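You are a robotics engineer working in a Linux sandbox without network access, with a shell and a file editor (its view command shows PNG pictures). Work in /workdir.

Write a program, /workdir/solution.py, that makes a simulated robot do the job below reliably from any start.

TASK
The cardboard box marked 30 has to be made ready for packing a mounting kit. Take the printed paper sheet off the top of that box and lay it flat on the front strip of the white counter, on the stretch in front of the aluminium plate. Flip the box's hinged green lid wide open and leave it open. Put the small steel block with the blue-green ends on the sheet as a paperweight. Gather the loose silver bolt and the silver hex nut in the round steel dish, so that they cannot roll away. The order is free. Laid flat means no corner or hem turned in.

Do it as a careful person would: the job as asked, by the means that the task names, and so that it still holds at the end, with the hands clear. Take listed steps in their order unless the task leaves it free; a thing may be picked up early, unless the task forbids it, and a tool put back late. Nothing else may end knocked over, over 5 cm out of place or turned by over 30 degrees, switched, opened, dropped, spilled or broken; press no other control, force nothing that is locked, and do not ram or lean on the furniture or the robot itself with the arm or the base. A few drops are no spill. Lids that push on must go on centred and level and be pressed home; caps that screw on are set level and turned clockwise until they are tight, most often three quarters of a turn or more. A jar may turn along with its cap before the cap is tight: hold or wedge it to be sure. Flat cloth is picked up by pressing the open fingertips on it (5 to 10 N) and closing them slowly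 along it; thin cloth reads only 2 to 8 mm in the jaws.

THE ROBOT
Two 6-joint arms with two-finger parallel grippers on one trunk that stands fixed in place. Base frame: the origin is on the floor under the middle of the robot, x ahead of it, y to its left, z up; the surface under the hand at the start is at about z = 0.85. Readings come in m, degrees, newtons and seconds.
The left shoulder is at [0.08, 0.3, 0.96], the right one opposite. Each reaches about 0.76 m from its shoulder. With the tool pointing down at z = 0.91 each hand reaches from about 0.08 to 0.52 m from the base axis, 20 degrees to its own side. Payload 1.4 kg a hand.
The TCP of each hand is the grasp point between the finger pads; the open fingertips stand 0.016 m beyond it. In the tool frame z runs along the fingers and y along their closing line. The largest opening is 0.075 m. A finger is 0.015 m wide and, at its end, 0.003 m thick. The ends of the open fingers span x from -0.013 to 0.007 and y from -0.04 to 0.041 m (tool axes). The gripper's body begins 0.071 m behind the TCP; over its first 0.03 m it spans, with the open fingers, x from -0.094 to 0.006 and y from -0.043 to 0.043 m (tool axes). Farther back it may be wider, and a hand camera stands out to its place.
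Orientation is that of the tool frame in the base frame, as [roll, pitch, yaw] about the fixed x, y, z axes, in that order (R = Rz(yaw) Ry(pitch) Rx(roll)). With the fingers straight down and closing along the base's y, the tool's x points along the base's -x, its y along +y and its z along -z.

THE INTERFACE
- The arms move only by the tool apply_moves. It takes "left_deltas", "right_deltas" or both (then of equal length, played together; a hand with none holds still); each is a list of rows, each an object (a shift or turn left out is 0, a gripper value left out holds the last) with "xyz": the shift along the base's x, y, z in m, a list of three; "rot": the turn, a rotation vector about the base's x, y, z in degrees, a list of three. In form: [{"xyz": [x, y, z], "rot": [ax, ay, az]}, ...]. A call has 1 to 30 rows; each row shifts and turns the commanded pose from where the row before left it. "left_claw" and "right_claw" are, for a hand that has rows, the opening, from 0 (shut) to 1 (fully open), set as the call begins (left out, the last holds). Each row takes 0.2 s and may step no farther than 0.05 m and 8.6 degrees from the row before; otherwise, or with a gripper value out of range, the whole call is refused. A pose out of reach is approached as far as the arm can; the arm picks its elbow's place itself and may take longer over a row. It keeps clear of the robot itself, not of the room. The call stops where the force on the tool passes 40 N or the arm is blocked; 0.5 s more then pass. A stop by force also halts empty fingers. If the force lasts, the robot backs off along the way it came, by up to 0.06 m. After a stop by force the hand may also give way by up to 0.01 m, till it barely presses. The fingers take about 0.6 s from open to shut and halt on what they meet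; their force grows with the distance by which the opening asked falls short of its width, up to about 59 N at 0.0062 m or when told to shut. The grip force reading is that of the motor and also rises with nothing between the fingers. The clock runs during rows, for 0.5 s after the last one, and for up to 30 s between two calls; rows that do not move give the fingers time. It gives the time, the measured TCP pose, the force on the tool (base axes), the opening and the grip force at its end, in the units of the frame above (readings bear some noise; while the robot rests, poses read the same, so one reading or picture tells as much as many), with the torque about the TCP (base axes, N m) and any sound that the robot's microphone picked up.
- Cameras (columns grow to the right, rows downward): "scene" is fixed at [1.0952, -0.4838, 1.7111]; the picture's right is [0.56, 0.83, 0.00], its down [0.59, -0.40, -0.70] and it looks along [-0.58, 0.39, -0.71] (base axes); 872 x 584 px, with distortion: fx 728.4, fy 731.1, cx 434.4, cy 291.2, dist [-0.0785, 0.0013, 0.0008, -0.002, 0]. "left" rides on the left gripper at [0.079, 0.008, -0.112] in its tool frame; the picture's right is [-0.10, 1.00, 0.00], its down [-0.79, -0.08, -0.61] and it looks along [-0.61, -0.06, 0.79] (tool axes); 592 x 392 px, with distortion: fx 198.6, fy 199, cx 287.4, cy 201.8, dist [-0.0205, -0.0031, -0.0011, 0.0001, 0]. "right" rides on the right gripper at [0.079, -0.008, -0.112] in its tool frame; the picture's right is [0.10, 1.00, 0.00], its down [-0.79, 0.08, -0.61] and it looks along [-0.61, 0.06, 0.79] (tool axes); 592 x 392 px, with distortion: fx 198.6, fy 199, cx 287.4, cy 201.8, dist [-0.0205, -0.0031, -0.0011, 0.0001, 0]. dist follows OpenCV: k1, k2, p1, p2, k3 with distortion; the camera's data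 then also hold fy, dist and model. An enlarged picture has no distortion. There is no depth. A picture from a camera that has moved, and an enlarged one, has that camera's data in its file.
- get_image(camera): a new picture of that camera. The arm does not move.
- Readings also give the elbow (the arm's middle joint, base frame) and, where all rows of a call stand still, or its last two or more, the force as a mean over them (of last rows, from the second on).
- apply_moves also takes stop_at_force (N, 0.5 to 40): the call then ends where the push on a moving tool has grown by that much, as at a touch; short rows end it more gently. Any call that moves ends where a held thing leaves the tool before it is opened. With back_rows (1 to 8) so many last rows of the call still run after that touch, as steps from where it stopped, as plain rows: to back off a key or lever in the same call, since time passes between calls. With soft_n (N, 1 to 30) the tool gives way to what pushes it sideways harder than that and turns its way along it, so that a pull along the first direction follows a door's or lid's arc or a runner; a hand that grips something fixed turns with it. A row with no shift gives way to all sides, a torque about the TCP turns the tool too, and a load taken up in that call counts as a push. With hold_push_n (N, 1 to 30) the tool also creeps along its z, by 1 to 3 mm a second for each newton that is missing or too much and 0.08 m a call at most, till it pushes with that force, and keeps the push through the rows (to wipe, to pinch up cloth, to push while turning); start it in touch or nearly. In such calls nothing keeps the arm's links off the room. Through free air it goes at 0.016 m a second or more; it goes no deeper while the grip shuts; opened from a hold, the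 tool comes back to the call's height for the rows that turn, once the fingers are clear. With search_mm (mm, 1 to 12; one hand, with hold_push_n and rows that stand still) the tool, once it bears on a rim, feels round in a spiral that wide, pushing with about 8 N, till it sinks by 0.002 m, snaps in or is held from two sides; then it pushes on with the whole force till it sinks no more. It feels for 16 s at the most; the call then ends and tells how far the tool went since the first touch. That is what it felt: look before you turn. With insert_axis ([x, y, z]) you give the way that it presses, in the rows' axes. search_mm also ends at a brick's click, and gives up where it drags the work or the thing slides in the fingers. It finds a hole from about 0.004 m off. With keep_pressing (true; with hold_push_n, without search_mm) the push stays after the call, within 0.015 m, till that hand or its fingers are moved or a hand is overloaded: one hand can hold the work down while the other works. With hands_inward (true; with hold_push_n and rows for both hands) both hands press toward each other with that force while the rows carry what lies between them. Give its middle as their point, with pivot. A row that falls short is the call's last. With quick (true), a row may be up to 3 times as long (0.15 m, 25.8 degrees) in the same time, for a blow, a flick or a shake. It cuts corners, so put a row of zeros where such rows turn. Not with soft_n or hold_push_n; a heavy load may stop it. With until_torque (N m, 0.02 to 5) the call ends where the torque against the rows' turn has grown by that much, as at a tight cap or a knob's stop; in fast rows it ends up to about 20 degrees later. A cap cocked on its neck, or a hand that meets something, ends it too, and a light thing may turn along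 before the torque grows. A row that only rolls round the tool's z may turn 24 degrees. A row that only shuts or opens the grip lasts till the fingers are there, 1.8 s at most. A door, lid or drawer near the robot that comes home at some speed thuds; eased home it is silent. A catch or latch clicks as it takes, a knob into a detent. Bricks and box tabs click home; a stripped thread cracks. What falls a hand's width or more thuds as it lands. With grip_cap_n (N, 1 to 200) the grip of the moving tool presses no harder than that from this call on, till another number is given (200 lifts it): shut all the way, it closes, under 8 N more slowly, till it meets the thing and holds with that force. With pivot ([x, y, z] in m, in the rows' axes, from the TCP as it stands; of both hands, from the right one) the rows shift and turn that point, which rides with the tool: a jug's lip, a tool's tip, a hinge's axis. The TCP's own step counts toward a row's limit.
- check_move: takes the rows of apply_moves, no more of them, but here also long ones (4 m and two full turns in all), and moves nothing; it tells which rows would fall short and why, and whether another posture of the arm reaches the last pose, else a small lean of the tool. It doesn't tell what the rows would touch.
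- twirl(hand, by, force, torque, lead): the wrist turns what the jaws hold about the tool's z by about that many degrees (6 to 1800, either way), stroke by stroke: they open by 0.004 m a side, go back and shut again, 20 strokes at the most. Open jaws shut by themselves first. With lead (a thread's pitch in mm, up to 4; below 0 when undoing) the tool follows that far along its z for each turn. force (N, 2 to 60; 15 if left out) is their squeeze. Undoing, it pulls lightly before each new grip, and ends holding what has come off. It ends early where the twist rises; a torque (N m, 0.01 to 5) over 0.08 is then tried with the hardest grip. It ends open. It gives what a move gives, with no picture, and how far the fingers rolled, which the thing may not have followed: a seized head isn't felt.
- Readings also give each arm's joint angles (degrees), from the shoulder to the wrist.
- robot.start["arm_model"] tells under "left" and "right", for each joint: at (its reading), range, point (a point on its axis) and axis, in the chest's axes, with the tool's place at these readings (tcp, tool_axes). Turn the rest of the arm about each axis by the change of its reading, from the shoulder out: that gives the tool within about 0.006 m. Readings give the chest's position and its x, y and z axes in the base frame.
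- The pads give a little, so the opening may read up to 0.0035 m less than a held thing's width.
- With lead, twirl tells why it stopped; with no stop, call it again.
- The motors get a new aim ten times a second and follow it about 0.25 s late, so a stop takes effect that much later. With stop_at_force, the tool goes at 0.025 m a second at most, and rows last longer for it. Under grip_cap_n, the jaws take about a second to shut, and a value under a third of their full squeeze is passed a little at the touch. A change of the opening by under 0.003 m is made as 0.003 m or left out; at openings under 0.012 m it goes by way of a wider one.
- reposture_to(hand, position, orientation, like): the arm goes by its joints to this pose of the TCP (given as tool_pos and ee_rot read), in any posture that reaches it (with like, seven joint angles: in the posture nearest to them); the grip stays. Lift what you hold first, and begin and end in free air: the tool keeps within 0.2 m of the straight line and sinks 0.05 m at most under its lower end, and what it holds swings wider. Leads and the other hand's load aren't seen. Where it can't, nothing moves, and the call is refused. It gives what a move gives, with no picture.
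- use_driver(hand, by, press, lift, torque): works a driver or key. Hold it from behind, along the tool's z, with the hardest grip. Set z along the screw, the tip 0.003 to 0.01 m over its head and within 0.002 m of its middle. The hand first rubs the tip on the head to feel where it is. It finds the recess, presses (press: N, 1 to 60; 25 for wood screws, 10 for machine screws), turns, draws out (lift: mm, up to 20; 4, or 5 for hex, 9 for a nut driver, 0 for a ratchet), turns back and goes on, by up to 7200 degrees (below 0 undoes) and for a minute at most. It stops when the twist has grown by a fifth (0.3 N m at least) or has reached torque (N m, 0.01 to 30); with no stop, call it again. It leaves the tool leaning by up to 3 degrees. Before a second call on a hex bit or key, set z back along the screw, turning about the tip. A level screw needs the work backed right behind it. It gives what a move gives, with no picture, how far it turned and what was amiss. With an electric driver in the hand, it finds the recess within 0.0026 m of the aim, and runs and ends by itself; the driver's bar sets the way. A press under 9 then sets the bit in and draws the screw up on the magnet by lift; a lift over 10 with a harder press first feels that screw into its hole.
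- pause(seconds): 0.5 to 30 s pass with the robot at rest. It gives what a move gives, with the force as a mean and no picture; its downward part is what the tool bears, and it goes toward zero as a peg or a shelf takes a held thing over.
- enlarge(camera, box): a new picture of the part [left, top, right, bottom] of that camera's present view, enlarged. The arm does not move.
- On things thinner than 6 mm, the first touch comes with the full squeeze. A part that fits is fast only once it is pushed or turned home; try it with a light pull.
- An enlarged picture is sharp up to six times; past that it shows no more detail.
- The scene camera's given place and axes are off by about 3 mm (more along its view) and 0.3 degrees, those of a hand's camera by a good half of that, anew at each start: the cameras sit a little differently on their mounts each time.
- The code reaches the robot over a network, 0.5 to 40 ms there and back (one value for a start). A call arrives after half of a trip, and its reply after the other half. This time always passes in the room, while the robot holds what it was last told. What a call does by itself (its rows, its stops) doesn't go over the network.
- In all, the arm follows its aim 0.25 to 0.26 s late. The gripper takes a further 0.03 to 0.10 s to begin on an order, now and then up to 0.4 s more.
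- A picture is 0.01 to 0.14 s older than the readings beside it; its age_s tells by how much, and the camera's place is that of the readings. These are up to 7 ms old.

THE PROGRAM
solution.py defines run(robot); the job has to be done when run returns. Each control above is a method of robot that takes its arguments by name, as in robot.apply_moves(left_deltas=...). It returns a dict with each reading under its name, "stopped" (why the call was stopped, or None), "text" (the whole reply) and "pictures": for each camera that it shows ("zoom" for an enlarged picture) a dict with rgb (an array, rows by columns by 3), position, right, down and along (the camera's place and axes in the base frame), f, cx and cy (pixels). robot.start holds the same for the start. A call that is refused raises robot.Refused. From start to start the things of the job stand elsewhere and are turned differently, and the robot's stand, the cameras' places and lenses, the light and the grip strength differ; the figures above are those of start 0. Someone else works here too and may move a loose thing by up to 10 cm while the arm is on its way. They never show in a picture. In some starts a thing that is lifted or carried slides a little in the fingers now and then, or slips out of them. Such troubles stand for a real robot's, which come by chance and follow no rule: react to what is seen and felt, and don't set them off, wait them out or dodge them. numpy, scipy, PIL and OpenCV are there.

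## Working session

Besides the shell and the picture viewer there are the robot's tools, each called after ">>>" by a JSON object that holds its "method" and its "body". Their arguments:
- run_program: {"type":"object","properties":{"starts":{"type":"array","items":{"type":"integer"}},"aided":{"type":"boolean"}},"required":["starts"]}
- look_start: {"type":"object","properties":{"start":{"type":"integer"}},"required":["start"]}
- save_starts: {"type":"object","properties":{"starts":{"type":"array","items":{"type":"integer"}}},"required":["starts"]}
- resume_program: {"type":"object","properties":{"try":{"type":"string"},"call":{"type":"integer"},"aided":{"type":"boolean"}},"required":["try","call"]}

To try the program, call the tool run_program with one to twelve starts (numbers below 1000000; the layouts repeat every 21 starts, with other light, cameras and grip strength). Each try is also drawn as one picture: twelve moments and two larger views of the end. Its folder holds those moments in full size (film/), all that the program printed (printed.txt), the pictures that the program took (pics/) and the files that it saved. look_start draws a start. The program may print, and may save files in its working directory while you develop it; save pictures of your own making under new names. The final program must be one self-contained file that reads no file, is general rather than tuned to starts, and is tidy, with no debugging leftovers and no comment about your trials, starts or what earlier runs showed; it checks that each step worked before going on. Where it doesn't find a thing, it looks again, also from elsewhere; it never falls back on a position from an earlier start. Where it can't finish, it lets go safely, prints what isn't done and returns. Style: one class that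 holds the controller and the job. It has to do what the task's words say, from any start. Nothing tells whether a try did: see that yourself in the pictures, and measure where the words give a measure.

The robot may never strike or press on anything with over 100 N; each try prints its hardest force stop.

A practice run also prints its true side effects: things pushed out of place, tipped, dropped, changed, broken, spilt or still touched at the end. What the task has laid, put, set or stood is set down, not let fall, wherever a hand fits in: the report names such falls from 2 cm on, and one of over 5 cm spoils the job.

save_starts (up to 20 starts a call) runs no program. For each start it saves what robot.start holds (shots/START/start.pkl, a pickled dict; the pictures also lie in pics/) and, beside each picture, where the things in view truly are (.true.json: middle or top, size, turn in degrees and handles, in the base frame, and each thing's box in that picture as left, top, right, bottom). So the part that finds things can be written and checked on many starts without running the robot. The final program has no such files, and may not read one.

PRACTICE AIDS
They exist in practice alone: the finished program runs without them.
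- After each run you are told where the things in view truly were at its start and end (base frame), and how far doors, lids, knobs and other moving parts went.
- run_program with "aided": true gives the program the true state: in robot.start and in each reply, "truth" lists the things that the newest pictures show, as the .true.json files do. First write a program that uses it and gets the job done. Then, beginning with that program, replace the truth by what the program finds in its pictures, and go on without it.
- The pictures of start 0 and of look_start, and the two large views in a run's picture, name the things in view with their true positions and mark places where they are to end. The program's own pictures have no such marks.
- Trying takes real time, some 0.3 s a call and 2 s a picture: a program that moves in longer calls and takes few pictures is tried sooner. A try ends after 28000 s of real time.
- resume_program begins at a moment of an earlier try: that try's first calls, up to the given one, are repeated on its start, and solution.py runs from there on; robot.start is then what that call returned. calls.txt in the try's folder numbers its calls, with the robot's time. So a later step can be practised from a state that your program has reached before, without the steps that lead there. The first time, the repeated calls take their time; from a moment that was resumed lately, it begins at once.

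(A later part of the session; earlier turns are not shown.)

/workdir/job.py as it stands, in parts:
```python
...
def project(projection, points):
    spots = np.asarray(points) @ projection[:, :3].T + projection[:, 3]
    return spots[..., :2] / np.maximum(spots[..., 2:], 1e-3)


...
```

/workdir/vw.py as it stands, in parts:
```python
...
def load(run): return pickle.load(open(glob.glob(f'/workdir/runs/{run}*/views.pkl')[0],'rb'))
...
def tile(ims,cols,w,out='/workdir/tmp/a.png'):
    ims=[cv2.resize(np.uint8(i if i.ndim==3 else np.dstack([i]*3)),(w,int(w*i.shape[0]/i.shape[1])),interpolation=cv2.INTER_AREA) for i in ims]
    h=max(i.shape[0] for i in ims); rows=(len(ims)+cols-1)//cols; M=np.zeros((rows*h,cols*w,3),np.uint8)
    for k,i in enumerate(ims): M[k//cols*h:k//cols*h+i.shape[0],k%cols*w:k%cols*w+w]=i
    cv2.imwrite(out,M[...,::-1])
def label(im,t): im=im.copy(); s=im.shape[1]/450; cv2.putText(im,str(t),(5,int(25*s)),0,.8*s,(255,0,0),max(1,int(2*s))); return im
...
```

```bash
cd /workdir && sed -n 420,820p job.py
```

```text
        for _ in range(20):
            reached, jacobian = self.forward(hand, joints)
            twist = Rotation.from_matrix(poses[:, :3, :3] @ reached[:, :3, :3].transpose(0, 2, 1)).as_rotvec()
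            error = np.hstack([(poses - reached)[:, :3, 3], 0.2 * twist])
            flipped = jacobian.transpose(0, 2, 1)
            damped = jacobian @ flipped + 1e-4 * np.eye(6)
            step = np.degrees(flipped @ np.linalg.solve(damped, error[..., None]))[..., 0]
            joints = np.clip(joints + step / np.maximum(1, np.abs(step).max(1, keepdims=True) / 25), low, high)
        return joints, np.linalg.norm(error, axis=1) < 1e-3

    def follow(self, hand, poses, step=0.02, opening=None):
        """Lead the commanded pose through poses, at most step to a row."""
        rows, last = [], self.aim[hand]
        for pose in poses:
            shift = (pose - last)[:3, 3]
            twist = Rotation.from_matrix(pose[:3, :3] @ last[:3, :3].T).as_rotvec(degrees=True)
            count = int(np.ceil(max(np.linalg.norm(shift) / step, np.linalg.norm(twist) / min(8, 400 * step), 1e-6)))
            twist = twist @ self.error[hand][:3, :3]
            rows += [{"xyz": (shift / count).tolist(), "rot": (twist / count).tolist()}] * count
            last = pose
        self.opening[hand] = self.opening[hand] if opening is None else opening
        self.busy.add(hand)
        for first in range(0, len(rows), 30):
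            reply = self.robot.apply_moves(**{hand + "_deltas": rows[first:first + 30],
                                              hand + "_claw": self.opening[hand] / FULL})
            self.now.update(reply)
            if reply["stopped"] or "out of reach" in reply["text"]:
                self.aim[hand] = self.pose(hand)
                raise RuntimeError(f"the {hand} hand was stopped ({reply['stopped'] or 'out of reach'})")
        self.aim[hand] = last

    def nudge(self, hand, shift, step=0.01):
        self.follow(hand, [moved(self.aim[hand], shift)], step)

    def grip(self, hand, opening):
        """Set the fingers and return the width at which they come to rest."""
        self.follow(hand, [self.aim[hand]] * 4, opening=opening)
        return self.now[hand + "_opening"]

    def release(self, hand):
        """Open the fingers a little; by steps round the block, which may jump if it is let go all at once."""
        width, kind = self.now[hand + "_opening"], self.held.pop(hand)
        for change in (-0.0025, 0.0006, 0.004, 0.012) if kind == "block" else (0.012,):
            self.grip(hand, np.clip(width + change, 0, FULL))

    def track(self, hand, poses, step=0.01):
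        """Go through poses one at a time, and make up for the sag and friction of the joints as they show."""
        lead = np.zeros(3)
        for pose in poses:
            self.follow(hand, [moved(pose, lead)], step)
            lead = np.clip(lead + 0.8 * (pose - self.pose(hand))[:3, 3], -0.018, 0.018)

    def touch(self, hand, depth, slant=0 * UP):
        """Lower the hand, with some slant, until it sinks no more; by depth at the most."""
        heights = [self.pose(hand)[2, 3]]
        while len(heights) < 4 or heights[-3] - heights[-1] > 0.0018:
            if heights[0] - heights[-1] > depth:
                raise RuntimeError(f"the {hand} hand felt nothing under it")
            self.nudge(hand, 0.004 * (slant - UP))
            heights.append(self.pose(hand)[2, 3])

    def relax(self, hand, rise=0.0):
        """Take the pressure off the hand without sliding it."""
        self.nudge(hand, (self.pose(hand) - self.aim[hand])[:3, 3] + rise * UP, 0.008)

    # --- keeping clear of things

    def relief(self, points, skip):
        """The height of what stands on the counter at these points, with sloping skirts for safety."""
        shapes = []
        for kind, pose in self.things.items():
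            x, y, _ = np.moveaxis(np.abs(inside(pose, points)), -1, 0)
            if kind == "dish":
                shapes.append((np.abs(np.hypot(x, y) - 0.067) - 0.008, RIM - COUNTER))
            elif kind in BULK and kind not in skip:
                top = BOX_TOP if kind == "box" else pose[2, 3] + BULK[kind][2]
                shapes.append((np.maximum(x - BULK[kind][0], y - BULK[kind][1]), top - COUNTER))
        if self.bench is not None and "box" not in skip:
            # The plate and the laptops begin abreast of the box's front; the tool rack stands to its right.
            x, y, _ = np.moveaxis(inside(self.bench, points), -1, 0)
            shapes += [(-0.06 - x, 0.015), (np.maximum(-0.02 - x, y + 0.125), 0.25)]
        return np.max([0 * points[..., 0]] + [height * np.clip(1 - away / 0.012, 0, 1) for away, height in shapes], 0)

    def room(self, poses, opening, skip=(), load=0.0):
        """How far the hand and its load, of that radius, or else its line of sight, clear all but the bare counter."""
        body = np.vstack([PALM, HAND_CAMERA, WRIST, *fingers(opening)])
        reach = (poses @ [*TIP, 1])[..., None, :3] + load * CIRCLE if load else spread(poses, LINE_OF_SIGHT)
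        points = np.concatenate([spread(poses, body), reach], -2)
        ground = self.relief(points, skip)
        bare = (ground == 0) & (np.arange(ground.shape[-1]) >= len(PALM) + len(HAND_CAMERA) + len(WRIST))
        return np.where(bare, 1, points[..., 2] - COUNTER - ground).min(-1)

    def rate(self, hand, ways, opening, skip=(), load=0.0):
        """A cost for each of some options; ways holds a row of poses for every stage that they pass."""
        ways = np.array(ways)
        joints, reachable = self.inverse(hand, ways.reshape(-1, 4, 4))
        reachable = reachable.reshape(ways.shape[:2]).all(0)
        stretch = np.maximum(0, self.bend - joints[:, ELBOW].reshape(ways.shape[:2]).min(0))
        costs = np.where(reachable, 1.2 * stretch, np.inf)
        room = self.room(ways[:, reachable], opening, skip, load).min(0)
        costs[reachable] += np.where(room < -0.07, np.inf, 2000 * np.maximum(0, 0.018 - room))
        return costs

    def travel(self, hand, goal, opening=None):
        """Go to a pose by the joints, rising over whatever is in the way as far as the arm reaches."""
        start, end = self.inverse(hand, np.array([self.aim[hand], goal]))[0]
        shares = np.linspace(0, 1, int(np.abs(end - start).max() / 3) + 2)[:, None]
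        path = self.forward(hand, start + shares * (end - start))[0]
        held = [self.held[hand]] if hand in self.held else []
        load = BULK[held[0]][0] if held else 0
        lifts = np.clip(CLEAR - self.room(path, self.opening[hand], held, load), 0, 0.1)
        path = moved(path, np.outer(ndimage.maximum_filter1d(lifts, 5), UP))
        self.follow(hand, [*self.forward(hand, self.inverse(hand, path)[0])[0], goal], 0.04, opening)

    def withdraw(self):
        """Take the hands straight back from the gear, then out of the way and out of the picture."""
        for hand in sorted(self.busy):
            depth = 0 if self.bench is None else max(0, inside(self.bench, self.aim[hand][:3, 3])[0] + 0.1)
            for shift in (0.03 * UP, 0.03 * UP - depth * AHEAD):
                with suppress(RuntimeError):
                    self.nudge(hand, shift, 0.025)
            self.travel(hand, frame([0.27, 0.36 * SIDE[hand], 1.03], attitude(16 * SIDE[hand], 25)))
            self.error[hand] = np.eye(4)
            self.aim[hand] = self.pose(hand)
            self.busy.remove(hand)

    def let_go(self):
        """Set whatever is still held down on the counter, and open the fingers."""
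        for hand, kind in list(self.held.items()):
            if kind in PARTS and self.now[hand + "_opening"] > 0.003:
                with suppress(RuntimeError):
                    self.carry(hand, self.free_places(kind, np.maximum(self.aim[hand][:2, 3], [0.4, -1])), 0.03)
                with suppress(RuntimeError):
                    self.touch(hand, 0.2)
                    self.relax(hand)
            self.lost.add(kind)
            self.release(hand)

    # --- looking

    def look(self, camera, point, radius, screens=()):
        """A view of what lies within radius of a point; blank behind the camera's own hand and these convex screens."""
        wide = self.robot.start["pictures"][camera]
        size = np.array(wide["rgb"].shape[1::-1])
        projection = self.mount[camera] @ np.linalg.inv(self.pose(camera)) if camera in HANDS else lens(wide)
        share = np.clip(2 * radius * wide["f"] / max(projection[2] @ [*point, 1], 0.01) / size[1], 1 / 6, 1)
        corner = np.clip(project(projection, point) - share * size / 2, 0, (1 - share) * size)
        box = [int(value) for value in (*corner, *(corner + share * size))]
        picture = self.robot.enlarge(camera=camera, box=box)["pictures"]["zoom"]
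        projection, hidden = lens(picture), np.zeros(picture["rgb"].shape[:2], np.uint8)
        if camera in HANDS:
            projection = projection @ self.reading(camera) @ np.linalg.inv(self.pose(camera))
            body = [*fingers(self.now[camera + "_opening"]), PALM]
            screens = [*screens, *(outside(self.pose(camera), piece) for piece in body)]
        for screen in screens:
            padded = (screen[:, None] + 0.003 * lattice(*[(-1, 1)] * 3)).reshape(-1, 3)
            if (padded @ projection[2, :3] + projection[2, 3]).min() > 0.005:
                cv2.fillConvexPoly(hidden, cv2.convexHull(np.int32(project(projection, padded))), 1)
        return develop(picture["rgb"], projection, hidden > 0)

    def glimpse(self, camera, kind, centre, radius, expected=None):
        """Scores and poses, best first, of what looks like a thing within radius of a centre."""
        centre = np.array([*centre[:2], {"dish": RIM, "box": BOX_TOP}.get(kind, centre[2])])
        if kind in PARTS:
            screens = [outside(self.things[other], outline) for other, outline in OUTLINES.items()
                       if camera == "scene" and other in self.things and (centre[2] < DISH_FLOOR or other != "dish")]
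            view = self.look(camera, centre + 0.007 * UP, radius + 0.025, screens)
            scales = [0.86, 0.93, 1, 1.08, 1.16] if camera in HANDS else [1]
            return spot_part(view, kind, centre, radius, scales, expected)
        view, sway = self.look(camera, centre, radius + 0.08), 0.04 if camera in HANDS else 1e-4
        if kind == "dish":
            return [spot_rim(view, centre, radius, np.arange(0.84, 1.17, 0.02) if camera in HANDS else [1])]
        if kind == "sheet":
            levels = COUNTER + 0.001, BOX_TOP + 0.001
            return ranked(spot_top(view, SHEET_PRINT, [*centre[:2], z], radius, sway) for z in levels)
        if camera in HANDS:
            return [spot_front(view, centre, radius, sway)]
        return ranked(spot_top(view, art, centre, radius, sway) for art in (SHEET_PRINT, LID_PRINT))

    def sight(self, camera, kind, radius, least=0.45):
        """Look for a thing within radius of its last place; note where it is and tell whether it was seen."""
        known = self.things[kind]
        if kind in PARTS and camera in HANDS:
            finds = [(score - 3 * apart(pose, known), pose)
                     for score, pose in self.glimpse(camera, kind, known[:3, 3], radius, heading(known))]
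        else:
            # The block and the rack may hide so much of the sheet's print that its place has to speak for it.
            finds = [(score + 0.15 * (kind == "sheet" and np.linalg.norm((pose - known)[:3, 3]) < 0.03), pose)
                     for score, pose in self.glimpse(camera, kind, known[:3, 3], radius)]
        score, self.things[kind] = ranked([(least, known), *finds])[0]
        for part in filter(self.in_dish, PARTS if kind == "dish" else ()):
            self.things[part] = moved(self.things[part], (self.things[kind] - known)[:3, 3] * [1, 1, 0])
        return score > least

    def lookouts(self, kind):
        """Cameras, places and radii to search with; a hand is taken to its lookout before it is named."""
        middle = np.array([*(self.bench[:2, 3] if self.bench is not None else (0.65, 0)), COUNTER])
        middle -= {"box": 0, "sheet": 0.13}.get(kind, 0.17) * AHEAD
        for lanes in [[0.08, -0.26, 0.38]] if kind in PARTS else ([0], [-0.28], [0.28], [-0.56], [0.56]):
            yield "scene", [middle + y * LEFT for y in lanes], 0.19
        if kind == "sheet":
            self.travel(self.box_hand(), self.over_box(), FULL)
            yield self.box_hand(), [self.things["box"][:3, 3]], 0.06
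        centres = [middle + y * LEFT for y in (-0.1, -0.3, -0.5, 0.1, 0.3, 0.5)]
        if kind in self.lost and kind in PARTS and "dish" in self.things:
            centres.insert(0, np.array([*self.things["dish"][:2, 3], DISH_FLOOR]))
        for centre in centres:
            hand = "left" if centre[1] > 0 else "right"
            if self.busy - {hand}:
                self.withdraw()
            self.travel(hand, frame([min(centre[0], 0.5), centre[1], 0.98], attitude(self.bearing(hand, centre), 30)))
            yield hand, [centre], 0.05 if centre[2] > COUNTER else 0.13

    def misses(self, kind, pose):
        """How often a hand has gone for a part at this pose in vain."""
        return sum(apart(pose, spot) < 0.02 for spot in self.blanks[kind])

    def credible(self, kind, finds):
        """Finds, best first, with less trust in those on other parts, among the gear or where a hand found nothing."""
        def doubt(pose):
            if kind not in PARTS:
                return 0
            taken = any(np.all(np.abs(inside(self.things[other], pose[:3, 3])) < np.add(BULK[other], 0.005))
                        for other in PARTS if other != kind and other in self.things)
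            on_strip = -0.34 < inside(self.bench, pose[:3, 3])[0] < -0.075
            return 0.3 * taken + 0.15 * (not on_strip) + 0.1 * self.misses(kind, pose)

        return ranked((score - doubt(pose), pose) for score, pose in finds)

    def find(self, kind):
        """Look for a thing where it was last seen, then all along the counter, then from above it."""
        radius, sure = (0.03, PARTS[kind].sure) if kind in PARTS else (0.11, 0.52)
        if kind in self.things and self.sight("scene", kind, radius, sure):
            return self.things[kind]
        self.things.pop(kind, None)
        finds = [(0, None)]
        for camera, centres, radius in self.lookouts(kind):
            rough = [each for centre in centres for each in self.glimpse(camera, kind, centre, radius)]
            rough = self.credible(kind, rough)
            close = [each for score, pose in rough[:3] if score > max(0.2, rough[0][0] - 0.2)
                     for each in self.glimpse(camera, kind, pose[:3, 3], 0.015)[:1]]
            finds = ranked(finds + self.credible(kind, close))
            if finds[0][0] > sure:
                break
        self.withdraw()
        if finds[0][0] < sure - 0.07:
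            raise RuntimeError(f"the {kind} is nowhere to be seen")
        self.things[kind] = finds[0][1]
        return self.things[kind]

    def align(self, hand):
        """Match a hand's view to the print on the box's front: correct the box's place, the hand's height and tilt."""
        pose, front = self.pose(hand), self.things["box"] @ BOX_FRONT
        view = self.look(hand, outside(self.things["box"], [-0.05, 0.015 * SIDE[hand], -0.02]), 0.11)

        def changes(parameters):
            x, y, yaw, z, roll, pitch = parameters
            return moved(front, [x, y, 0], turn(UP, yaw)), z * UP, turn(AHEAD, roll) @ turn(LEFT, pitch)

        def placed(parameters):
            face, *error = changes(parameters)
            return pose @ np.linalg.inv(moved(pose, *error)) @ face

        for seed in range(4):
            score, parameters = fit(view, FRONT_PRINT, placed, [0.012, 0.012, 3, 0.008, 2, 2], 24, seed)
            if score > 0.45 - 0.03 * seed:
                break
        else:
            self.sight(hand, "box", 0.11, 0.52)
            raise RuntimeError("the box is not where it was")
        face, *error = changes(parameters)
        self.correct(hand, *error)
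        for kind in ["box", "sheet"] if self.sheet_on_box() else ["box"]:
            self.things[kind] = face @ np.linalg.inv(front) @ self.things[kind]

    # --- picking and placing

    def bearing(self, hand, places):
        """The direction in which places lie from a shoulder."""
        offset = places - np.add(self.robot.start["arm_model"][hand]["point"][0], self.now["chest position"])
        return np.degrees(np.arctan2(offset[..., 1], offset[..., 0]))

    def plan_drops(self, hand, kind, grasps, goals, tilts=(0,)):
        """For each grasp, the cost and pose of the best way to set the part down; goals: x, y, z, cost."""
        index, goal, twist, tilt = lattice(range(len(grasps)), range(len(goals)), (0, -25, 25), tilts).astype(int).T
        places = goals[goal, :3]
        swing = (turn(UP, self.bearing(hand, places) + twist) @ turn(-LEFT, tilt)
                 @ turn(UP, -self.bearing(hand, grasps[index, :3, 3])))
        drops = standing(places, swing @ grasps[index, :3, :3], PARTS[kind].width)
        costs = self.rate(hand, [drops, moved(drops, 0.07 * UP)], PARTS[kind].width + 0.012, [kind], BULK[kind][0])
        costs = (costs + goals[goal, 3] + 0.1 * np.abs(twist) + 4 * tilt).reshape(len(grasps), -1)
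        return costs.min(1), drops.reshape(len(grasps), -1, 4, 4)[range(len(grasps)), costs.argmin(1)]

    def plan_grasp(self, kind, goals):
        """The cost, the hand and the pose with which a part is best picked up and taken to one of the goals."""
        thing, opening = self.things[kind], PARTS[kind].opening
        yaws = {"nut": range(0, 360, 15), "bolt": np.add.outer((0, 180), range(-24, 25, 12)).ravel(),
                "block": range(0, 360, 90)}[kind]
        yaw, pitch, lean = lattice(yaws, range(0, 45, 5), range(-30, 31, 10) if kind == "bolt" else [0]).T
        grasps = standing(thing[:3, 3], attitude(heading(thing) + yaw, pitch, 0, lean), opening)
        askew = np.abs(wrap(yaw, 180)) * {"nut": 0, "bolt": 0.7, "block": 0.2}[kind]
        plans = []
        for hand in HANDS:
            costs = self.rate(hand, [grasps, moved(grasps, 0.07 * UP), moved(grasps, 0.015 * AHEAD)], opening, [kind])
            costs += (1.3 if kind == "nut" else 1) * pitch + 1.2 * np.abs(lean) + askew
            # A part that has got away once is taken in some other way.
            costs += 20 * (kind in self.lost) * self.random.random(len(costs))
            costs += 0.05 * np.abs(wrap(heading(thing) + yaw - self.bearing(hand, thing[:3, 3]), 360))
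            options = [index for index in np.argsort(costs)[:40] if costs[index] < np.inf]
            if options:
                costs = costs[options] + self.plan_drops(hand, kind, grasps[options], goals)[0]
                plans.append((costs.min(), hand, grasps[options[costs.argmin()]]))
        return min(plans, default=(np.inf, None, None), key=lambda plan: plan[0])

    def straddle(self, hand, kind, grasp):
        """Bring the open fingers down round a part, steering by the hand's camera."""
        part, planned = PARTS[kind], self.things[kind]
        clear, leeway = (0.02 + BULK[kind][2]) * UP, min(0.04 + 0.015 * self.misses(kind, planned), 0.07)

        def aim_again():
            """The grasp as it has last been seen, and what the hand misses it by, along and across the fingers."""
            twist = twist_of(kind, heading(self.things[kind]) - heading(planned))
            if abs(twist) > 20 or apart(planned, self.things[kind]) > leeway + 0.01:
                self.blanks[kind].append(planned)
                raise RuntimeError(f"the {kind} has been moved")
            axes = turn(UP, twist) @ grasp[:3, :3]
            # A leaning hand takes the part nearer to its lower finger, so that the upper one comes down behind it.
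            goal = standing(self.things[kind][:3, 3] + axes[2, 1] * axes[:, 1] * [0.009, 0.009, 0], axes, part.opening)
            # An arm that is nearly straight feels forces that are not there.
            if self.bend < 75 and self.inverse(hand, moved(goal, clear)[None])[0][0, ELBOW] < 36:
                self.bend += 10
                raise RuntimeError(f"the {kind} lies too far out for this grasp")
            return goal, np.abs((goal - self.pose(hand))[:3, 3] @ turn(UP, heading(goal)))[:2]

        self.travel(hand, moved(grasp, 0.07 * UP), part.opening)
        goal, lead = grasp, 0
        for _ in range(3):
            self.follow(hand, [moved(goal, clear)], 0.012)
            if not self.sight(hand, kind, leeway, 0.37):
                self.blanks[kind].append(self.things.pop(kind))
                raise RuntimeError(f"the {kind} is not where it was")
            goal, miss = aim_again()
            if np.all(miss < [0.018, 0.012]):
                break
        for _ in range(5):
            self.follow(hand, [moved(goal, lead + clear), moved(goal, lead + 0.008 * UP)], 0.012)
            self.touch(hand, 0.045)
            self.correct(hand, (goal - self.pose(hand))[2, 3] * UP)
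            self.sight(hand, kind, 0.03, 0.53)
            goal, miss = aim_again()
            if np.all(miss < [0.004 if kind == "nut" else 0.009, 0.006]):
                return
            lead = (self.aim[hand] - self.pose(hand))[:3, 3] * [1, 1, 0]
            self.follow(hand, [moved(self.pose(hand), clear + 0.008 * UP)], 0.012)
        raise RuntimeError(f"the fingers do not come down round the {kind}")

    def pick(self, kind, goals):
        """Pick a part up so that it can be taken to one of the goals; return the hand that holds it."""
        cost, hand, grasp = self.plan_grasp(kind, goals)
        if cost > AWKWARD:
            handy = self.free_places(kind, [0.4, np.clip(goals[0, 1], -0.08, 0.08)])
            if self.plan_grasp(kind, handy)[0] < cost - 30:
                self.relocate(kind, handy)
                self.find(kind)
                cost, hand, grasp = self.plan_grasp(kind, goals)
        if cost == np.inf:
            raise RuntimeError(f"no hand can take the {kind} to its place")
        part = PARTS[kind]
        self.straddle(hand, kind, grasp)
        sink = (part.opening - part.width) / 2 * abs(grasp[2, 1]) + 0.003 * (kind != "block")
        self.follow(hand, [moved(self.aim[hand], -sink * UP)] * 4, opening=part.width + 0.01)
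        if kind == "block":
            self.track(hand, moved(self.pose(hand), np.outer([0.005, 0.005, 0.006], UP)))
        else:
            # Leaning fingers leave the counter as they close, and the hand needs time to sink after them.
            self.grip(hand, part.width + 0.003)
        self.held[hand] = kind
        self.skew = heading(self.things[kind]) - heading(self.pose(hand))
        self.grip(hand, 0)
        self.nudge(hand, 0.04 * UP)
        self.check_hold(hand)
        return hand

    def check_hold(self, hand):
        kind = self.held[hand]
        if self.now[hand + "_opening"] < (0.5 * PARTS[kind].width if kind in PARTS else 0.0004):
            raise RuntimeError(f"the {kind} is not between the fingers")

    def carry(self, hand, goals, height):
        """Take the held part to height above the best of the goals; return the pose in which it is to be set down."""
        costs, drops = self.plan_drops(hand, self.held[hand], self.aim[hand][None], goals, (0, 5, 10, 15))
        if costs[0] == np.inf:
            raise RuntimeError(f"the place for the {self.held[hand]} is out of reach")
        self.travel(hand, moved(drops[0], height * UP))
        self.check_hold(hand)
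        return drops[0]

    def set_down(self, hand, drop):
        """Lower the held part until it rests and, if that is at the right height, let it go; tell whether it was."""
        height = (self.pose(hand) - drop)[2, 3]
        self.track(hand, moved(drop, np.outer(np.linspace(max(height - 0.008, 0.02), 0.015, 3), UP)), 0.012)
```

```bash
cd /workdir && sed -n 820,1180p job.py
```

```text
        self.track(hand, moved(drop, np.outer(np.linspace(max(height - 0.008, 0.02), 0.015, 3), UP)), 0.012)
        self.touch(hand, 0.05)
        self.check_hold(hand)
        if (self.pose(hand) - drop)[2, 3] > 0.018:
            self.nudge(hand, 0.03 * UP)
            return False
        kind, pose = self.held[hand], self.pose(hand)
        ground = outside(drop, np.vstack(fingers(PARTS[kind].width)))[:, 2].min()
        self.things[kind] = frame([*outside(pose, PINCH)[:2], ground], turn(UP, heading(pose) + self.skew))
        self.relax(hand)
        self.release(hand)
        self.nudge(hand, 0.05 * UP)
        return True

    def relocate(self, kind, goals):
        """Move a part to the best of some goals on the counter."""
        hand = self.pick(kind, goals)
        if not self.set_down(hand, self.carry(hand, goals, 0.03)):
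            raise RuntimeError(f"something is in the {kind}'s way")
        self.withdraw()

    def free_places(self, kind, *wishes):
        """Goals on the front strip that leave room for the hand, the cheaper the nearer they are to a wished place."""
        offsets = lattice(np.arange(-0.06, 0.061, 0.03), np.arange(-0.09, 0.091, 0.03))
        places = np.vstack([np.column_stack([wish + offsets, np.full(len(offsets), COUNTER)]) for wish in wishes])
        crowded = self.relief(places[:, None] + np.vstack([radius * CIRCLE for radius in (0.025, 0.05, 0.07)]), [kind])
        near_edge = inside(self.bench, places)[:, 0] < STRETCH[0, 0] + 0.06
        costs = np.tile(200 * np.linalg.norm(offsets, axis=1), len(wishes)) + 5000 * crowded.max(1) + 200 * near_edge
        return np.column_stack([places, costs])[np.argsort(costs)[:8]]

    # --- bolt and nut

    def in_dish(self, kind):
        """Whether a part has been seen to rest on the dish's floor."""
        return kind in self.things and self.things[kind][2, 3] > DISH_FLOOR - 0.005

    def stowed(self, kind):
        self.find("dish")
        if not self.in_dish(kind):
            self.find(kind)
        return self.in_dish(kind)

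    def stow(self, kind):
        def goals():
            offsets = np.vstack([[0, 0, 0], 0.016 * CIRCLE[::3], *[0.024 * CIRCLE[::3]] * (kind == "nut")])
            places = [*self.things["dish"][:2, 3], DISH_FLOOR] + offsets
            return np.column_stack([places, 600 * np.linalg.norm(offsets, axis=1)])

        hand = self.pick(kind, goals())
        for _ in range(5):
            drop = self.carry(hand, goals(), RIM - DISH_FLOOR + CLEAR)
            before = self.things["dish"]
            if kind == "bolt":
                # To one side, which leaves the nut room near the middle.
                sides = moved(drop, np.outer([-0.016, 0.016], turn(UP, heading(drop))[:, 1]))
                drop = min(sides, key=partial(apart, before))
            if not self.sight(hand, "dish", 0.13, 0.37):
                self.withdraw()
                self.find("dish")
                continue
            rise = (RIM - self.things["dish"][2, 3]) * UP
            self.correct(hand, rise)
            self.things["dish"] = moved(self.things["dish"], rise)
            shift = (self.things["dish"] - before)[:3, 3] * [1, 1, 0]
            if np.linalg.norm(shift) < 0.02 and self.set_down(hand, moved(drop, shift)):
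                break
        else:
            raise RuntimeError(f"the {kind} does not go into the dish")
        if not self.sight(hand, kind, 0.04, 0.37):
            del self.things[kind]
            self.lost.add(kind)

    # --- sheet

    def box_hand(self):
        return "left" if self.things["box"][1, 3] > 0 else "right"

    def at_box(self, hand, place, pitch, anchor=TIP, yaw=10):
        """The pose, with one finger above the other, that puts a point of the tool at a place of the box's frame."""
        return self.things["box"] @ frame(np.array(place), attitude(-yaw * SIDE[hand], pitch, 90 * SIDE[hand]), anchor)

    def over_box(self):
        """The pose from which a hand sees both the front and the top of the box."""
        return self.at_box(self.box_hand(), [-0.1, 0, 0.05], 42)

    def sheet_on_box(self):
        return "sheet" in self.things and self.things["sheet"][2, 3] > BOX_TOP - 0.01

    def jut(self, sheets):
        """How far sheets at these poses stick out of the stretch in front of the plate, in depth and sideways."""
        corners = inside(self.bench, spread(sheets, SHEET_CORNERS))[..., :2]
        return np.maximum(STRETCH[0] - corners, corners - STRETCH[1]).max(-2)

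    def on_sheet(self, kind, margin=0.0):
        limits = [SHEET_DEPTH / 2 - margin, SHEET_WIDTH / 2 - margin, 0.02]
        return kind in self.things and np.all(np.abs(inside(self.things["sheet"], self.things[kind][:3, 3])) < limits)

    def sheet_laid(self):
        sheet = self.find("sheet")
        return not self.sheet_on_box() and np.all(self.jut(sheet) < [0.004, 0.045])

    def sheet_places(self, yaws, skip=()):
        """Poses for the sheet on the counter, and their costs: low where it is free and well in front of the plate."""
        x, y, yaw = lattice(np.arange(-0.3, -0.175, 0.01), np.arange(-0.15, 0.051, 0.01), yaws).T
        sheets = self.bench @ frame(np.column_stack([x, y, 0 * x + COUNTER - BOX_TOP]), turn(UP, yaw))
        covered = spread(sheets, lattice(np.linspace(-0.06, 0.12, 16), np.linspace(-0.088, 0.088, 16), [0]))
        crowded = self.relief(covered, ["box", *skip]).max(1)
        return sheets, (20000 * crowded + np.maximum(0, self.jut(sheets) + [0.018, 0.012]) @ [4000, 1000]
                        + 150 * np.hypot(x + 0.22, y + 0.025))

    def plan_layout(self, hand):
        """The cost, the tool's pose and the sheet's pose for laying the sheet down, held as it now lies on the box."""
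        skew = heading(self.things["sheet"]) - heading(self.things["box"])
        sheets, costs = self.sheet_places(skew + np.arange(-14, 15, 7))
        plans = []
        for index in np.argsort(costs)[:150]:
            spin = heading(sheets[index]) - heading(self.things["sheet"])
            for pitch, height, bend in ((63, 0.022, 0), (55, 0.026, 4), (47, 0.032, 8)):
                axes = turn(UP, spin) @ self.at_box(hand, [0, 0, 0], pitch)[:3, :3]
                tips = outside(sheets[index], [BITE - SHEET_DEPTH / 2, 0, height])
                plans.append((costs[index] + bend + 0.15 * abs(spin), frame(tips, axes, TIP), sheets[index]))
        costs, poses, sheets = map(np.array, zip(*plans))
        costs += self.rate(hand, [poses, moved(poses, -0.04 * AHEAD)], 0.02)
        return costs.min(), poses[costs.argmin()], sheets[costs.argmin()]

    def sheet_edge(self):
        """The middle of the sheet's front edge, in the box's frame."""
        return inside(self.things["box"], outside(self.things["sheet"], [-SHEET_DEPTH / 2, 0, 0]))

    def overhang(self, hand):
        """Look at the sheet on the box and return how far its edge juts out in front."""
        if not (self.sight(hand, "sheet", 0.04) and self.sheet_on_box()):
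            raise RuntimeError("the sheet is not where it was")
        return -BOX_DEPTH / 2 - self.sheet_edge()[0]

    def press(self, hand, depth, back):
        """Lower the hand on to what is under it, and lean on that a little; back is the way toward the robot."""
        self.touch(hand, depth, 0.15 * back)
        self.nudge(hand, max(0, 0.018 - (self.pose(hand) - self.aim[hand])[2, 3]) * (0.5 * back - UP), 0.004)

    def stroke(self, hand, length, pitch):
        """With the lower finger before the box's front, press the upper finger's pad on the sheet and draw it back."""
        box, opening = self.things["box"], 0.057 / np.sin(np.radians(pitch))
        pad, back = TIP + opening / 2 * SIDE[hand] * LEFT, -box[:3, 0]
        lane, deepest = inside(box, self.things["sheet"][:3, 3])[1], opening * np.cos(np.radians(pitch)) - 0.007

        def above(depth, height):
            return self.at_box(hand, [depth - BOX_DEPTH / 2, lane, height], pitch, pad)

        def reach():
            return inside(box, outside(self.pose(hand), pad))[0] + BOX_DEPTH / 2

        self.follow(hand, [above(-0.025, 0.05), above(-0.025, 0.02)], opening=opening)
        self.track(hand, [above(0.012, 0.018), above(deepest, 0.012)])
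        self.press(hand, 0.03, back)
        end = max(reach() - length, 0.008)
        for _ in range(8):
            if reach() > end + 0.003:
                self.nudge(hand, 0.005 * back, 0.003)
        self.relax(hand, 0.005)
        self.nudge(hand, 0.022 * UP)
        self.follow(hand, [above(-0.03, 0.03), above(-0.03, 0.06)])

    def slide_sheet(self, hand):
        """Stroke the sheet forward on the box until its edge can be gripped; the flatter, the more strokes it takes."""
        lookout = self.over_box()
        self.travel(hand, lookout, FULL)
        try:
            self.align(hand)
        except RuntimeError:
            # A sheet that already juts out hides the box's front from above.
            self.follow(hand, [self.at_box(hand, [-0.13, 0, 0.04], 50), self.at_box(hand, [-0.13, 0, 0.005], 78)])
            self.align(hand)
            self.follow(hand, [self.at_box(hand, [-0.13, 0, 0.05], 50), lookout])
        for pitch in (57, 57, 59, 61, 63, 65, 65):
            missing = OVERHANG - self.overhang(hand)
            if missing < 0.007:
                return
            self.stroke(hand, missing, pitch)
            self.follow(hand, [lookout])
        raise RuntimeError("the sheet does not slide")

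    def shift_sheet(self):
        """Drag a sheet that lies on the counter to its place, with both fingertips pressed on it."""
        sheet = self.things["sheet"]
        skew = wrap(heading(sheet) - heading(self.bench), 180)
        twist = np.clip(-skew, -25, 25)
        places, costs = self.sheet_places([skew + twist], ["block"] if self.on_sheet("block") else [])
        shift = (places[np.argmin(costs + [200 * apart(place, sheet) for place in places])] - sheet)[:3, 3] * [1, 1, 0]
        x, y, pitch, yaw = lattice((0, -0.035, 0.035), (0, -0.04, 0.04), range(12, 56, 6), (0, -15, 15)).T
        spots, plans = outside(sheet, np.column_stack([x, y, 0 * x])), []
        for hand in HANDS:
            starts = frame(spots, attitude(self.bearing(hand, spots) + yaw, pitch), TIP)
            costs = self.rate(hand, [moved(starts, 0.05 * UP), starts, moved(starts, shift, turn(UP, twist))], 0.06)
            costs += 300 * np.hypot(x, y) + 0.3 * pitch + 0.2 * np.abs(yaw)
            plans.append((costs.min(), hand, starts[costs.argmin()]))
        cost, hand, start = min(plans, key=lambda plan: plan[0])
        if cost == np.inf:
            raise RuntimeError("the sheet lies out of reach")
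        self.travel(hand, moved(start, 0.05 * UP), 0.06)
        self.follow(hand, [moved(start, 0.02 * UP)])
        self.press(hand, 0.05, turn(UP, heading(start))[:, 0])
        end = self.pose(hand)[:3, 3] + shift
        for spin in turn(UP, twist * np.array([0.7, 0.3, 0])):
            self.follow(hand, [moved(self.aim[hand], (end - self.pose(hand)[:3, 3]) * [0.9, 0.9, 0], spin)], 0.005)
        self.relax(hand, 0.005)
        self.nudge(hand, 0.04 * UP)

    def grip_sheet(self, hand):
        """Take the jutting edge of the sheet between the fingers and draw the sheet off the box."""
        def by_edge(depth, height, pitch=78):
            x, y, _ = self.sheet_edge()
            return self.at_box(hand, [x + depth, y, height], pitch)

        self.follow(hand, [by_edge(-0.035, 0.04, 50), by_edge(-0.03, 0.005)])
        self.grip(hand, 0.04)
        self.align(hand)
        # Gripped below the lid's level, the sheet would take a crease.
        way_in = [by_edge(-0.018, 0), by_edge(-0.008, 0), by_edge(0.006, 0.002), by_edge(BITE, 0.004)]
        self.track(hand, way_in, 0.008)
        self.held[hand] = "sheet"
        self.grip(hand, 0)
        self.check_hold(hand)
        return [by_edge(0.01, 0.014), by_edge(-0.05, 0.008), by_edge(-0.09, -0.012, 68)]

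    def clear_stretch(self):
        """Move the block aside if it leaves the sheet no good place."""
        with suppress(RuntimeError):
            self.find("block")
        self.withdraw()
        hindrance = self.sheet_places([0])[1].min() - self.sheet_places([0], ["block"])[1].min()
        if hindrance > 30 and not self.on_sheet("block"):
            asides = outside(self.bench, [[-0.24, -0.25, 0], [-0.24, 0.2, 0]])[:, :2]
            self.relocate("block", self.free_places("block", *asides))

    def lay_sheet(self):
        self.clear_stretch()
        if not self.sheet_on_box():
            return self.shift_sheet()
        if apart(self.things["sheet"], self.things["box"]) > 0.06:
            self.things["box"] = self.things["sheet"]
        hand = self.box_hand()
        self.slide_sheet(hand)
        way_out = self.grip_sheet(hand)
        _, layout, self.things["sheet"] = self.plan_layout(hand)
        self.follow(hand, way_out, 0.01)
        error = np.clip((self.things["box"] - self.bench)[:3, 3], -0.02, 0.02)
        self.track(hand, moved(layout, error + np.outer([0.016, 0.008, 0], UP + AHEAD)))
        self.check_hold(hand)
        del self.held[hand]
        loose = self.aim[hand] @ frame(0.011 * SIDE[hand] * LEFT)
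        self.follow(hand, [loose] * 3, opening=0.022)
        steep = moved(loose, -0.01 * AHEAD, turn(loose[:3, 0] * SIDE[hand], 25))
        self.follow(hand, [steep, moved(steep, -0.035 * AHEAD)], 0.01)

    # --- lid

    def by_hinge(self, hand, angle, radius, pitch, lane=0.0):
        """The pose that puts the fingertips at an angle and a radius about the lid's hinge."""
        place = outside(hinged(np.eye(4), angle), [-radius, lane, 0])
        return self.at_box(hand, place, pitch, yaw=11 + angle / 18)

    def see_lid(self, hand):
        """Look down at the box from in front of it and note how far its lid stands open."""
        self.follow(hand, [self.by_hinge(hand, 17, 0.16, 58)])
        self.align(hand)
        self.lid = lid_angle(self.look(hand, outside(self.things["box"], [0.02, 0, 0.03]), 0.2), self.things["box"])

    def catch_lid(self, hand):
        """Slide the fingertips up the box's front till they take the lid's edge along, and leave it ajar."""
        self.follow(hand, [self.by_hinge(hand, 1, 0.15, 80)])
        self.align(hand)
        approach = [self.by_hinge(hand, self.lid - 5, radius, 80) for radius in (0.137, 0.127, 0.118, 0.112)]
        self.track(hand, approach, 0.005)
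        push, inward = min(0.006 + 0.002 * self.catches, 0.01), self.things["box"][:3, 0]
        self.catches += 1
        self.follow(hand, [moved(self.by_hinge(hand, angle, BOX_DEPTH, 80), (push + 0.0001 * angle) * inward)
                           for angle in np.linspace(self.lid - 6, 44, 14)], 0.003)
        self.follow(hand, [self.by_hinge(hand, 44, 0.14, 80), self.by_hinge(hand, 27, 0.165, 70)], 0.01)

    def sweep_lid(self, hand):
        """Reach in under the lid's flap, push the lid over to its stop, and come back above the box."""
        entry = min(self.lid - 10, 30) / 2
        self.track(hand, [self.by_hinge(hand, *stage, 85, 0.035) for stage in (
            (0.7 * entry, 0.15), (0.7 * entry, 0.135), (0.85 * entry, 0.115), (1.1 * entry, 0.085))])
        with suppress(RuntimeError):
            self.follow(hand, [self.by_hinge(hand, *stage, 0.035) for stage in (
                (25, 0.08, 85), (45, 0.075, 85), (70, 0.07, 85), (90, 0.058, 85), (105, 0.048, 82),
                (122, 0.039, 78), (138, 0.033, 74))], 0.008)
            self.track(hand, [self.by_hinge(hand, *stage, 0.035) for stage in ((147, 0.031, 71), (154, 0.03, 68))])
        self.follow(hand, [self.by_hinge(hand, 80, 0.045, 70, 0.035), self.by_hinge(hand, 30, 0.11, 62, 0.02)])

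    def open_lid(self):
        if "sheet" not in self.things or self.sheet_on_box():
            raise RuntimeError("the sheet may still be on the lid")
        if self.lid < 5:
            self.sight("scene", "box", 0.11)
        hand = self.box_hand()
        self.travel(hand, self.by_hinge(hand, 20, 0.18, 55), 0)
        self.see_lid(hand)
        if self.lid < AJAR:
            self.catch_lid(hand)
            self.see_lid(hand)
        if self.lid < AJAR:
            raise RuntimeError("the fingertips did not catch the lid")
        if self.lid < WIDE_OPEN:
            self.sweep_lid(hand)
            self.see_lid(hand)

    # --- block

    def sheet_weighted(self):
        self.find("sheet")
        self.find("block")
        return self.on_sheet("block", 0.03)

    def weight_sheet(self):
        if self.sheet_on_box():
            raise RuntimeError("the sheet is not on the counter")
        self.relocate("block", np.array([[*self.things["sheet"][:2, 3], COUNTER + 0.005, 0]]))

    # --- the whole job

    def achieve(self, done, act, tries):
        """Act, so many times at the most, until a fresh look shows that a step is done; tell whether it is."""
        for attempt in range(tries + 1):
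            try:
                self.let_go()
                self.withdraw()
                if self.bench is None:
                    self.bench = self.things["sheet"] = self.find("box")
                if done():
                    return True
                if attempt < tries:
                    self.acts += 1
                    act()
            except (RuntimeError, self.robot.Refused) as trouble:
                print(f"Starting a step afresh: {trouble}.")
        return False

    def run(self):
        """Go through the steps, and through them again until nothing more needs doing."""
        steps = [("the bolt is not in the dish", partial(self.stowed, "bolt"), partial(self.stow, "bolt")),
                 ("the nut is not in the dish", partial(self.stowed, "nut"), partial(self.stow, "nut")),
                 ("the sheet does not lie in front of the plate", self.sheet_laid, self.lay_sheet),
                 ("the lid is not wide open", lambda: self.lid >= WIDE_OPEN, self.open_lid),
                 ("the block is not on the sheet", self.sheet_weighted, self.weight_sheet)]
        for tries in TRIES:
            self.acts = 0
            undone = [complaint for complaint, done, act in steps if not self.achieve(done, act, tries)]
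            if not self.acts:
                break
        with suppress(RuntimeError, self.robot.Refused):
            self.let_go()
            self.withdraw()
        print(f"Not done: {'; '.join(undone)}." if undone else "The job is done.")


def run(robot):
    Job(robot).run()
```

```bash
cd /workdir && cat devjob.py && cat tmp/wrap.py && cat vw.py && cat t_up.py && cat ed.py && cat lg.sh && cat sm.py
```

```text
import sys,pickle,time,os,traceback,json; sys.path.insert(0,'/workdir')
import job
from job import *
NAMES={'nut':'nut','bolt':'bolt','block':'small sample block','dish':'steel parts dish','sheet':'printed paper sheet','box':'white cardboard box','lid':'white cardboard box lid'}
def mm(v): return '['+' '.join(f'{x*1000:.0f}' for x in np.ravel(v))+']'
LIMIT=7
class Abort(Exception): pass
class Proxy:
    def __init__(s,r):
        s.r=r; s.Refused=r.Refused; s.T={}; s.n=0; s.pics=[]; s.start=r.start; s.resumed=r.start['clock']>0.3; s.fresh=None
        if s.resumed:
            n=os.getcwd().split('start')[-1]; s.start=pickle.load(open(f'/workdir/tmp/start{n}.pkl','rb'))
            s.fresh=r.pause(seconds=0.5)
        else:
            n=os.getcwd().split('start')[-1]; pickle.dump({k:v for k,v in r.start.items() if k!='truth'},open(f'/workdir/tmp/start{n}.pkl','wb'))
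        s.note(r.start)
    def note(s,rep):
        for t in rep.get('truth',[]): s.T[t['name']]=t
    def __getattr__(s,name):
        def f(**k):
            rep=getattr(s.r,name)(**k); s.n+=1; s.note(rep); s.last=rep; return rep
        return f
class Dev(Job):
    only=None
    def __init__(s,robot):
        s.f=open('log.txt','w'); s.views=[]; s.t0=time.time()
        super().__init__(Proxy(robot))
        if s.robot.fresh:
            s.now.update(s.robot.fresh); s.aim={h:s.pose(h) for h in HANDS}
    def log(s,*a,show=False):
        print(f'#{s.robot.n}',*a,file=s.f,flush=True)
        if show: print(f'#{s.robot.n}',*a)
    def true(s,kind): return s.robot.T.get(NAMES[kind])
    def follow(s,hand,poses,step=0.02,opening=None):
        who=[f.name for f in traceback.extract_stack()[-4:-1] if f.name not in('nudge','wrap','track')][-1]
        try: super().follow(hand,poses,step,opening)
        finally:
            p=s.pose(hand); s.log(' ',who,hand[0],'aim',mm(s.aim[hand][:3,3]),'at',' '.join(f'{x*1000:.1f}' for x in p[:3,3]),'rot',np.round(Rotation.from_matrix(p[:3,:3]@s.aim[hand][:3,:3].T).as_rotvec(degrees=True),1),'op %.1f'%(1000*s.now[hand+'_opening']),'F',np.round(s.now[hand+'_contact_force']).astype(int))
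    def look(s,camera,point,radius,screens=()):
        v=super().look(camera,point,radius,screens); pic=s.robot.last['pictures']['zoom']
        s.views.append(dict(n=s.robot.n,camera=camera,who=[f.name for f in traceback.extract_stack()[-5:-1]],jpg=cv2.imencode('.png',pic['rgb'])[1],projection=v.projection,hidden=np.packbits(np.isnan(v.grey)),point=point,radius=radius,
            truth={k:s.true(k) for k in NAMES},things=dict(s.things),pose=s.pose(camera) if camera in HANDS else None))
        return v
    def glimpse(s,camera,kind,centre,radius,expected=None):
        out=super().glimpse(camera,kind,centre,radius,expected); t=s.true(kind); s.views[-1].update(kind=kind,centre=centre,search=radius)
        s.log('glimpse',camera,kind,radius,'; '.join(f'{sc:.2f} {mm(p[:3,3])} {heading(p):.0f}' for sc,p in out[:3]),'| true',t and (mm(t['centre']),t.get('yaw')))
        return out
    def align(s,hand):
        old=job.fit; sc=[]
        def f(*a): r=old(*a); sc.insert(0,r[0]); return r
        job.fit=f
        try: super().align(hand)
        finally:
            job.fit=old; t=s.true('box'); l=s.true('lid')
            s.log('align',hand,'%.2f'%sc[0],'dz',mm(s.error[hand][2,3]),np.round(Rotation.from_matrix(s.error[hand][:3,:3]).as_rotvec(degrees=True),1),'box',mm(s.things['box'][:2,3]),'%.1f'%heading(s.things['box']),'| true',t and (mm(t['centre'][:2]),t['yaw']+90),l and l['now'])
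    def overhang(s,hand):
        o=super().overhang(hand); t=s.true('sheet'); s.log('overhang',mm(o),'yaw %.1f'%heading(s.things['sheet']),t and (mm(t['centre']),t.get('lies_open')),s.true('box') and mm(s.true('box')['centre'])); return o
    def plan_grasp(s,kind,goals):
        c,h,g=super().plan_grasp(kind,goals)
        if c<np.inf: s.log('grasp',kind,h,mm(g[:3,3]),'tilt %.0f lean %.0f yaw %.0f cost %.0f'%(np.degrees(np.arccos(-g[2,2])),np.degrees(np.arcsin(g[2,1])),heading(g),c))
        return c,h,g
    def achieve(s,done,act,tries):
        name=getattr(act,'__name__',None) or act.args[0]
        if s.only and name not in s.only: return True
        ok=super().achieve(done,act,tries); s.log('STEP',name,ok,'t=%.0f real=%.0f'%(s.now['clock'],time.time()-s.t0),show=not ok); return ok
    def finish(s):
        pickle.dump(s.views,open('views.pkl','wb'))
def main(robot,cls=Dev,only=None):
    d=cls(robot); d.only=only
    cnt=[0]
    def pr(*a):
        d.log(*a,show=True); cnt[0]+=a[0].startswith('Starting')
        if cnt[0]>=LIMIT or time.time()-d.t0>1500: raise Abort()
    job.print=pr
    real=job.lid_angle
    def lid(view,box):
        t=d.true('lid'); 
        try: a=real(view,box)
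        except NotImplementedError: a=t['now']
        d.log('lid',a,'true',t and (t['now'],mm(t['pivot']))); return a
    job.lid_angle=lid
    try: d.run()
    except Abort: print('dev abort')
    finally: d.finish()
import sys; sys.path.insert(0,'/workdir')
import devjob,job
def run(robot): devjob.main(robot)
import pickle,glob,cv2,numpy as np,sys
from job import *
def load(run): return pickle.load(open(glob.glob(f'/workdir/runs/{run}*/views.pkl')[0],'rb'))
def rgb(v): return cv2.imdecode(v['jpg'],1)
def view(v):
    im=rgb(v); return develop(im,v['projection'],np.unpackbits(v['hidden'])[:im.shape[0]*im.shape[1]].reshape(im.shape[:2])>0)
def tile(ims,cols,w,out='/workdir/tmp/a.png'):
    ims=[cv2.resize(np.uint8(i if i.ndim==3 else np.dstack([i]*3)),(w,int(w*i.shape[0]/i.shape[1])),interpolation=cv2.INTER_AREA) for i in ims]
    h=max(i.shape[0] for i in ims); rows=(len(ims)+cols-1)//cols; M=np.zeros((rows*h,cols*w,3),np.uint8)
    for k,i in enumerate(ims): M[k//cols*h:k//cols*h+i.shape[0],k%cols*w:k%cols*w+w]=i
    cv2.imwrite(out,M[...,::-1])
def label(im,t): im=im.copy(); s=im.shape[1]/450; cv2.putText(im,str(t),(5,int(25*s)),0,.8*s,(255,0,0),max(1,int(2*s))); return im
if __name__=='__main__':
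    ims=[]
    for a in sys.argv[3:]:
        run,ns=a.split(':'); V={v['n']:v for v in load(run)}
        ims+=[label(rgb(V[int(n)]),f'{run}#{n}') for n in ns.split(',')]
    tile(ims,int(sys.argv[1]),int(sys.argv[2]))
import glob,pickle,cv2,numpy as np,sys
out=[]
for d in sorted(glob.glob('runs/0[3-9]*/views.pkl')):
    try: V=pickle.load(open(d,'rb'))
    except Exception as e: continue
    for v in V:
        t=v['truth'].get('block')
        if v.get('kind')=='block' and t and v['search']<0.08 and np.linalg.norm(np.array(t['centre'][:2])-v['centre'][:2])<v['search']+0.012:
            s=v['truth'].get('sheet'); on=bool(s and s['centre'][2]<0.86 and np.linalg.norm(np.subtract(s['centre'],t['centre']))<0.07)
            v=dict(v); v.update(run=d.split('/')[1],on=on,tilt=t.get('tilt',0)); out.append(v)
pickle.dump(out,open('tmp/block_views.pkl','wb'))
from collections import Counter
print(Counter((v['camera']=='scene',v['on'],v['tilt']>20) for v in out)); print([(v['run'],v['n'],v['camera'],v['tilt']) for v in out if v['tilt']>20])
class Ed:
    def __init__(s,f='/workdir/job.py'): s.f=f; s.s=open(f).read()
    def rep(s,a,b):
        assert s.s.count(a)==1,(s.s.count(a),a); s.s=s.s.replace(a,b)
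    def span(s,a,b,new):
        assert s.s.count(a)==1,(s.s.count(a),a); i=s.s.index(a); j=s.s.index(b,i+1); s.s=s.s[:i]+new+s.s[j:]
    def save(s): compile(s.s,s.f,'exec'); open(s.f,'w').write(s.s)
#!/bin/bash
# lg.sh run from to [pattern to drop]
awk -v a=$2 -v b=$3 '{n=substr($1,2)+0; if(n>=a&&n<=b)print}' runs/$1*/log.txt | grep -Ev "${4:-^$}" | sed 's/  */ /g'
import sys,glob,re,os
for d in sorted(glob.glob(f'/workdir/runs/{sys.argv[1]}*')):
    if not os.path.exists(d+'/log.txt'): continue
    L=open(d+'/log.txt').read().splitlines(); o=[os.path.basename(d)]
    for l in L:
        w=l.split()
        if len(w)<2: continue
        if w[1]=='grasp': o.append(f'{w[0]} {w[2]}:{w[3][0]} t{w[8]}')
        elif w[1]=='glimpse' and w[2]!='scene': o.append(w[5][1:] if w[5]!='|' else '-')
        elif w[1]=='overhang': o.append('oh'+w[2][1:-1]+'/'+w[4].split('.')[0])
        elif w[1]=='align': o.append('al'+w[3][1:])
        elif w[1]=='lid': o.append(f'lid{w[2]}({w[4][1:-1]})')
        elif w[1]=='Starting': o.append('!!'+w[0]+' '+' '.join(w[5:]))
        elif w[1]=='STEP': o.append(('' if w[3]=='True' else 'FAILED ')+'|')
    print(' '.join(o),L[-1].split()[-1] if 'STEP' in L[-1] else '')
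```

```bash
cd /workdir && cat > t_top.py <<'E'
import pickle,vw,numpy as np,cv2
from job import *
V=pickle.load(open('tmp/block_views.pkl','rb'))
up=[v for v in V if v['tilt']>20]
print([(v['run'],v['n'],v['camera'],v['tilt']) for v in up])
ok=[v for v in V if v['tilt']<=20 and v['camera']=='scene' and v['on']][::20][:5]
ims=[]
for v in up+ok:
    im=vw.rgb(v); t=v['truth']['block']; c=project(v['projection'],np.array(t['centre'])); 
    s=np.linalg.norm(project(v['projection'],np.array(t['centre'])+[0,0.05,0])-c)*1.0
    M=np.array([[200/s/2,0,100-c[0]*200/s/2],[0,200/s/2,100-c[1]*200/s/2]])*1.5
    ims.append(vw.label(cv2.warpAffine(im,M,(300,300),flags=cv2.INTER_AREA),f"{v['run'][:3]}#{v['n']}"))
vw.tile(ims,6,250)
E
python3 t_top.py
```

```text
[('041_start102', 224, 'scene', 180), ('041_start102', 229, 'scene', 180), ('049_start126', 226, 'scene', 180), ('049_start126', 231, 'scene', 180), ('059_start157', 255, 'scene', 180), ('059_start157', 259, 'scene', 180), ('059_start157', 263, 'left', 180), ('059_start157', 271, 'scene', 180), ('059_start157', 275, 'scene', 180), ('059_start157', 279, 'left', 180), ('066_start145', 304, 'scene', 180), ('066_start145', 305, 'scene', 180), ('066_start145', 311, 'scene', 180)]
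```

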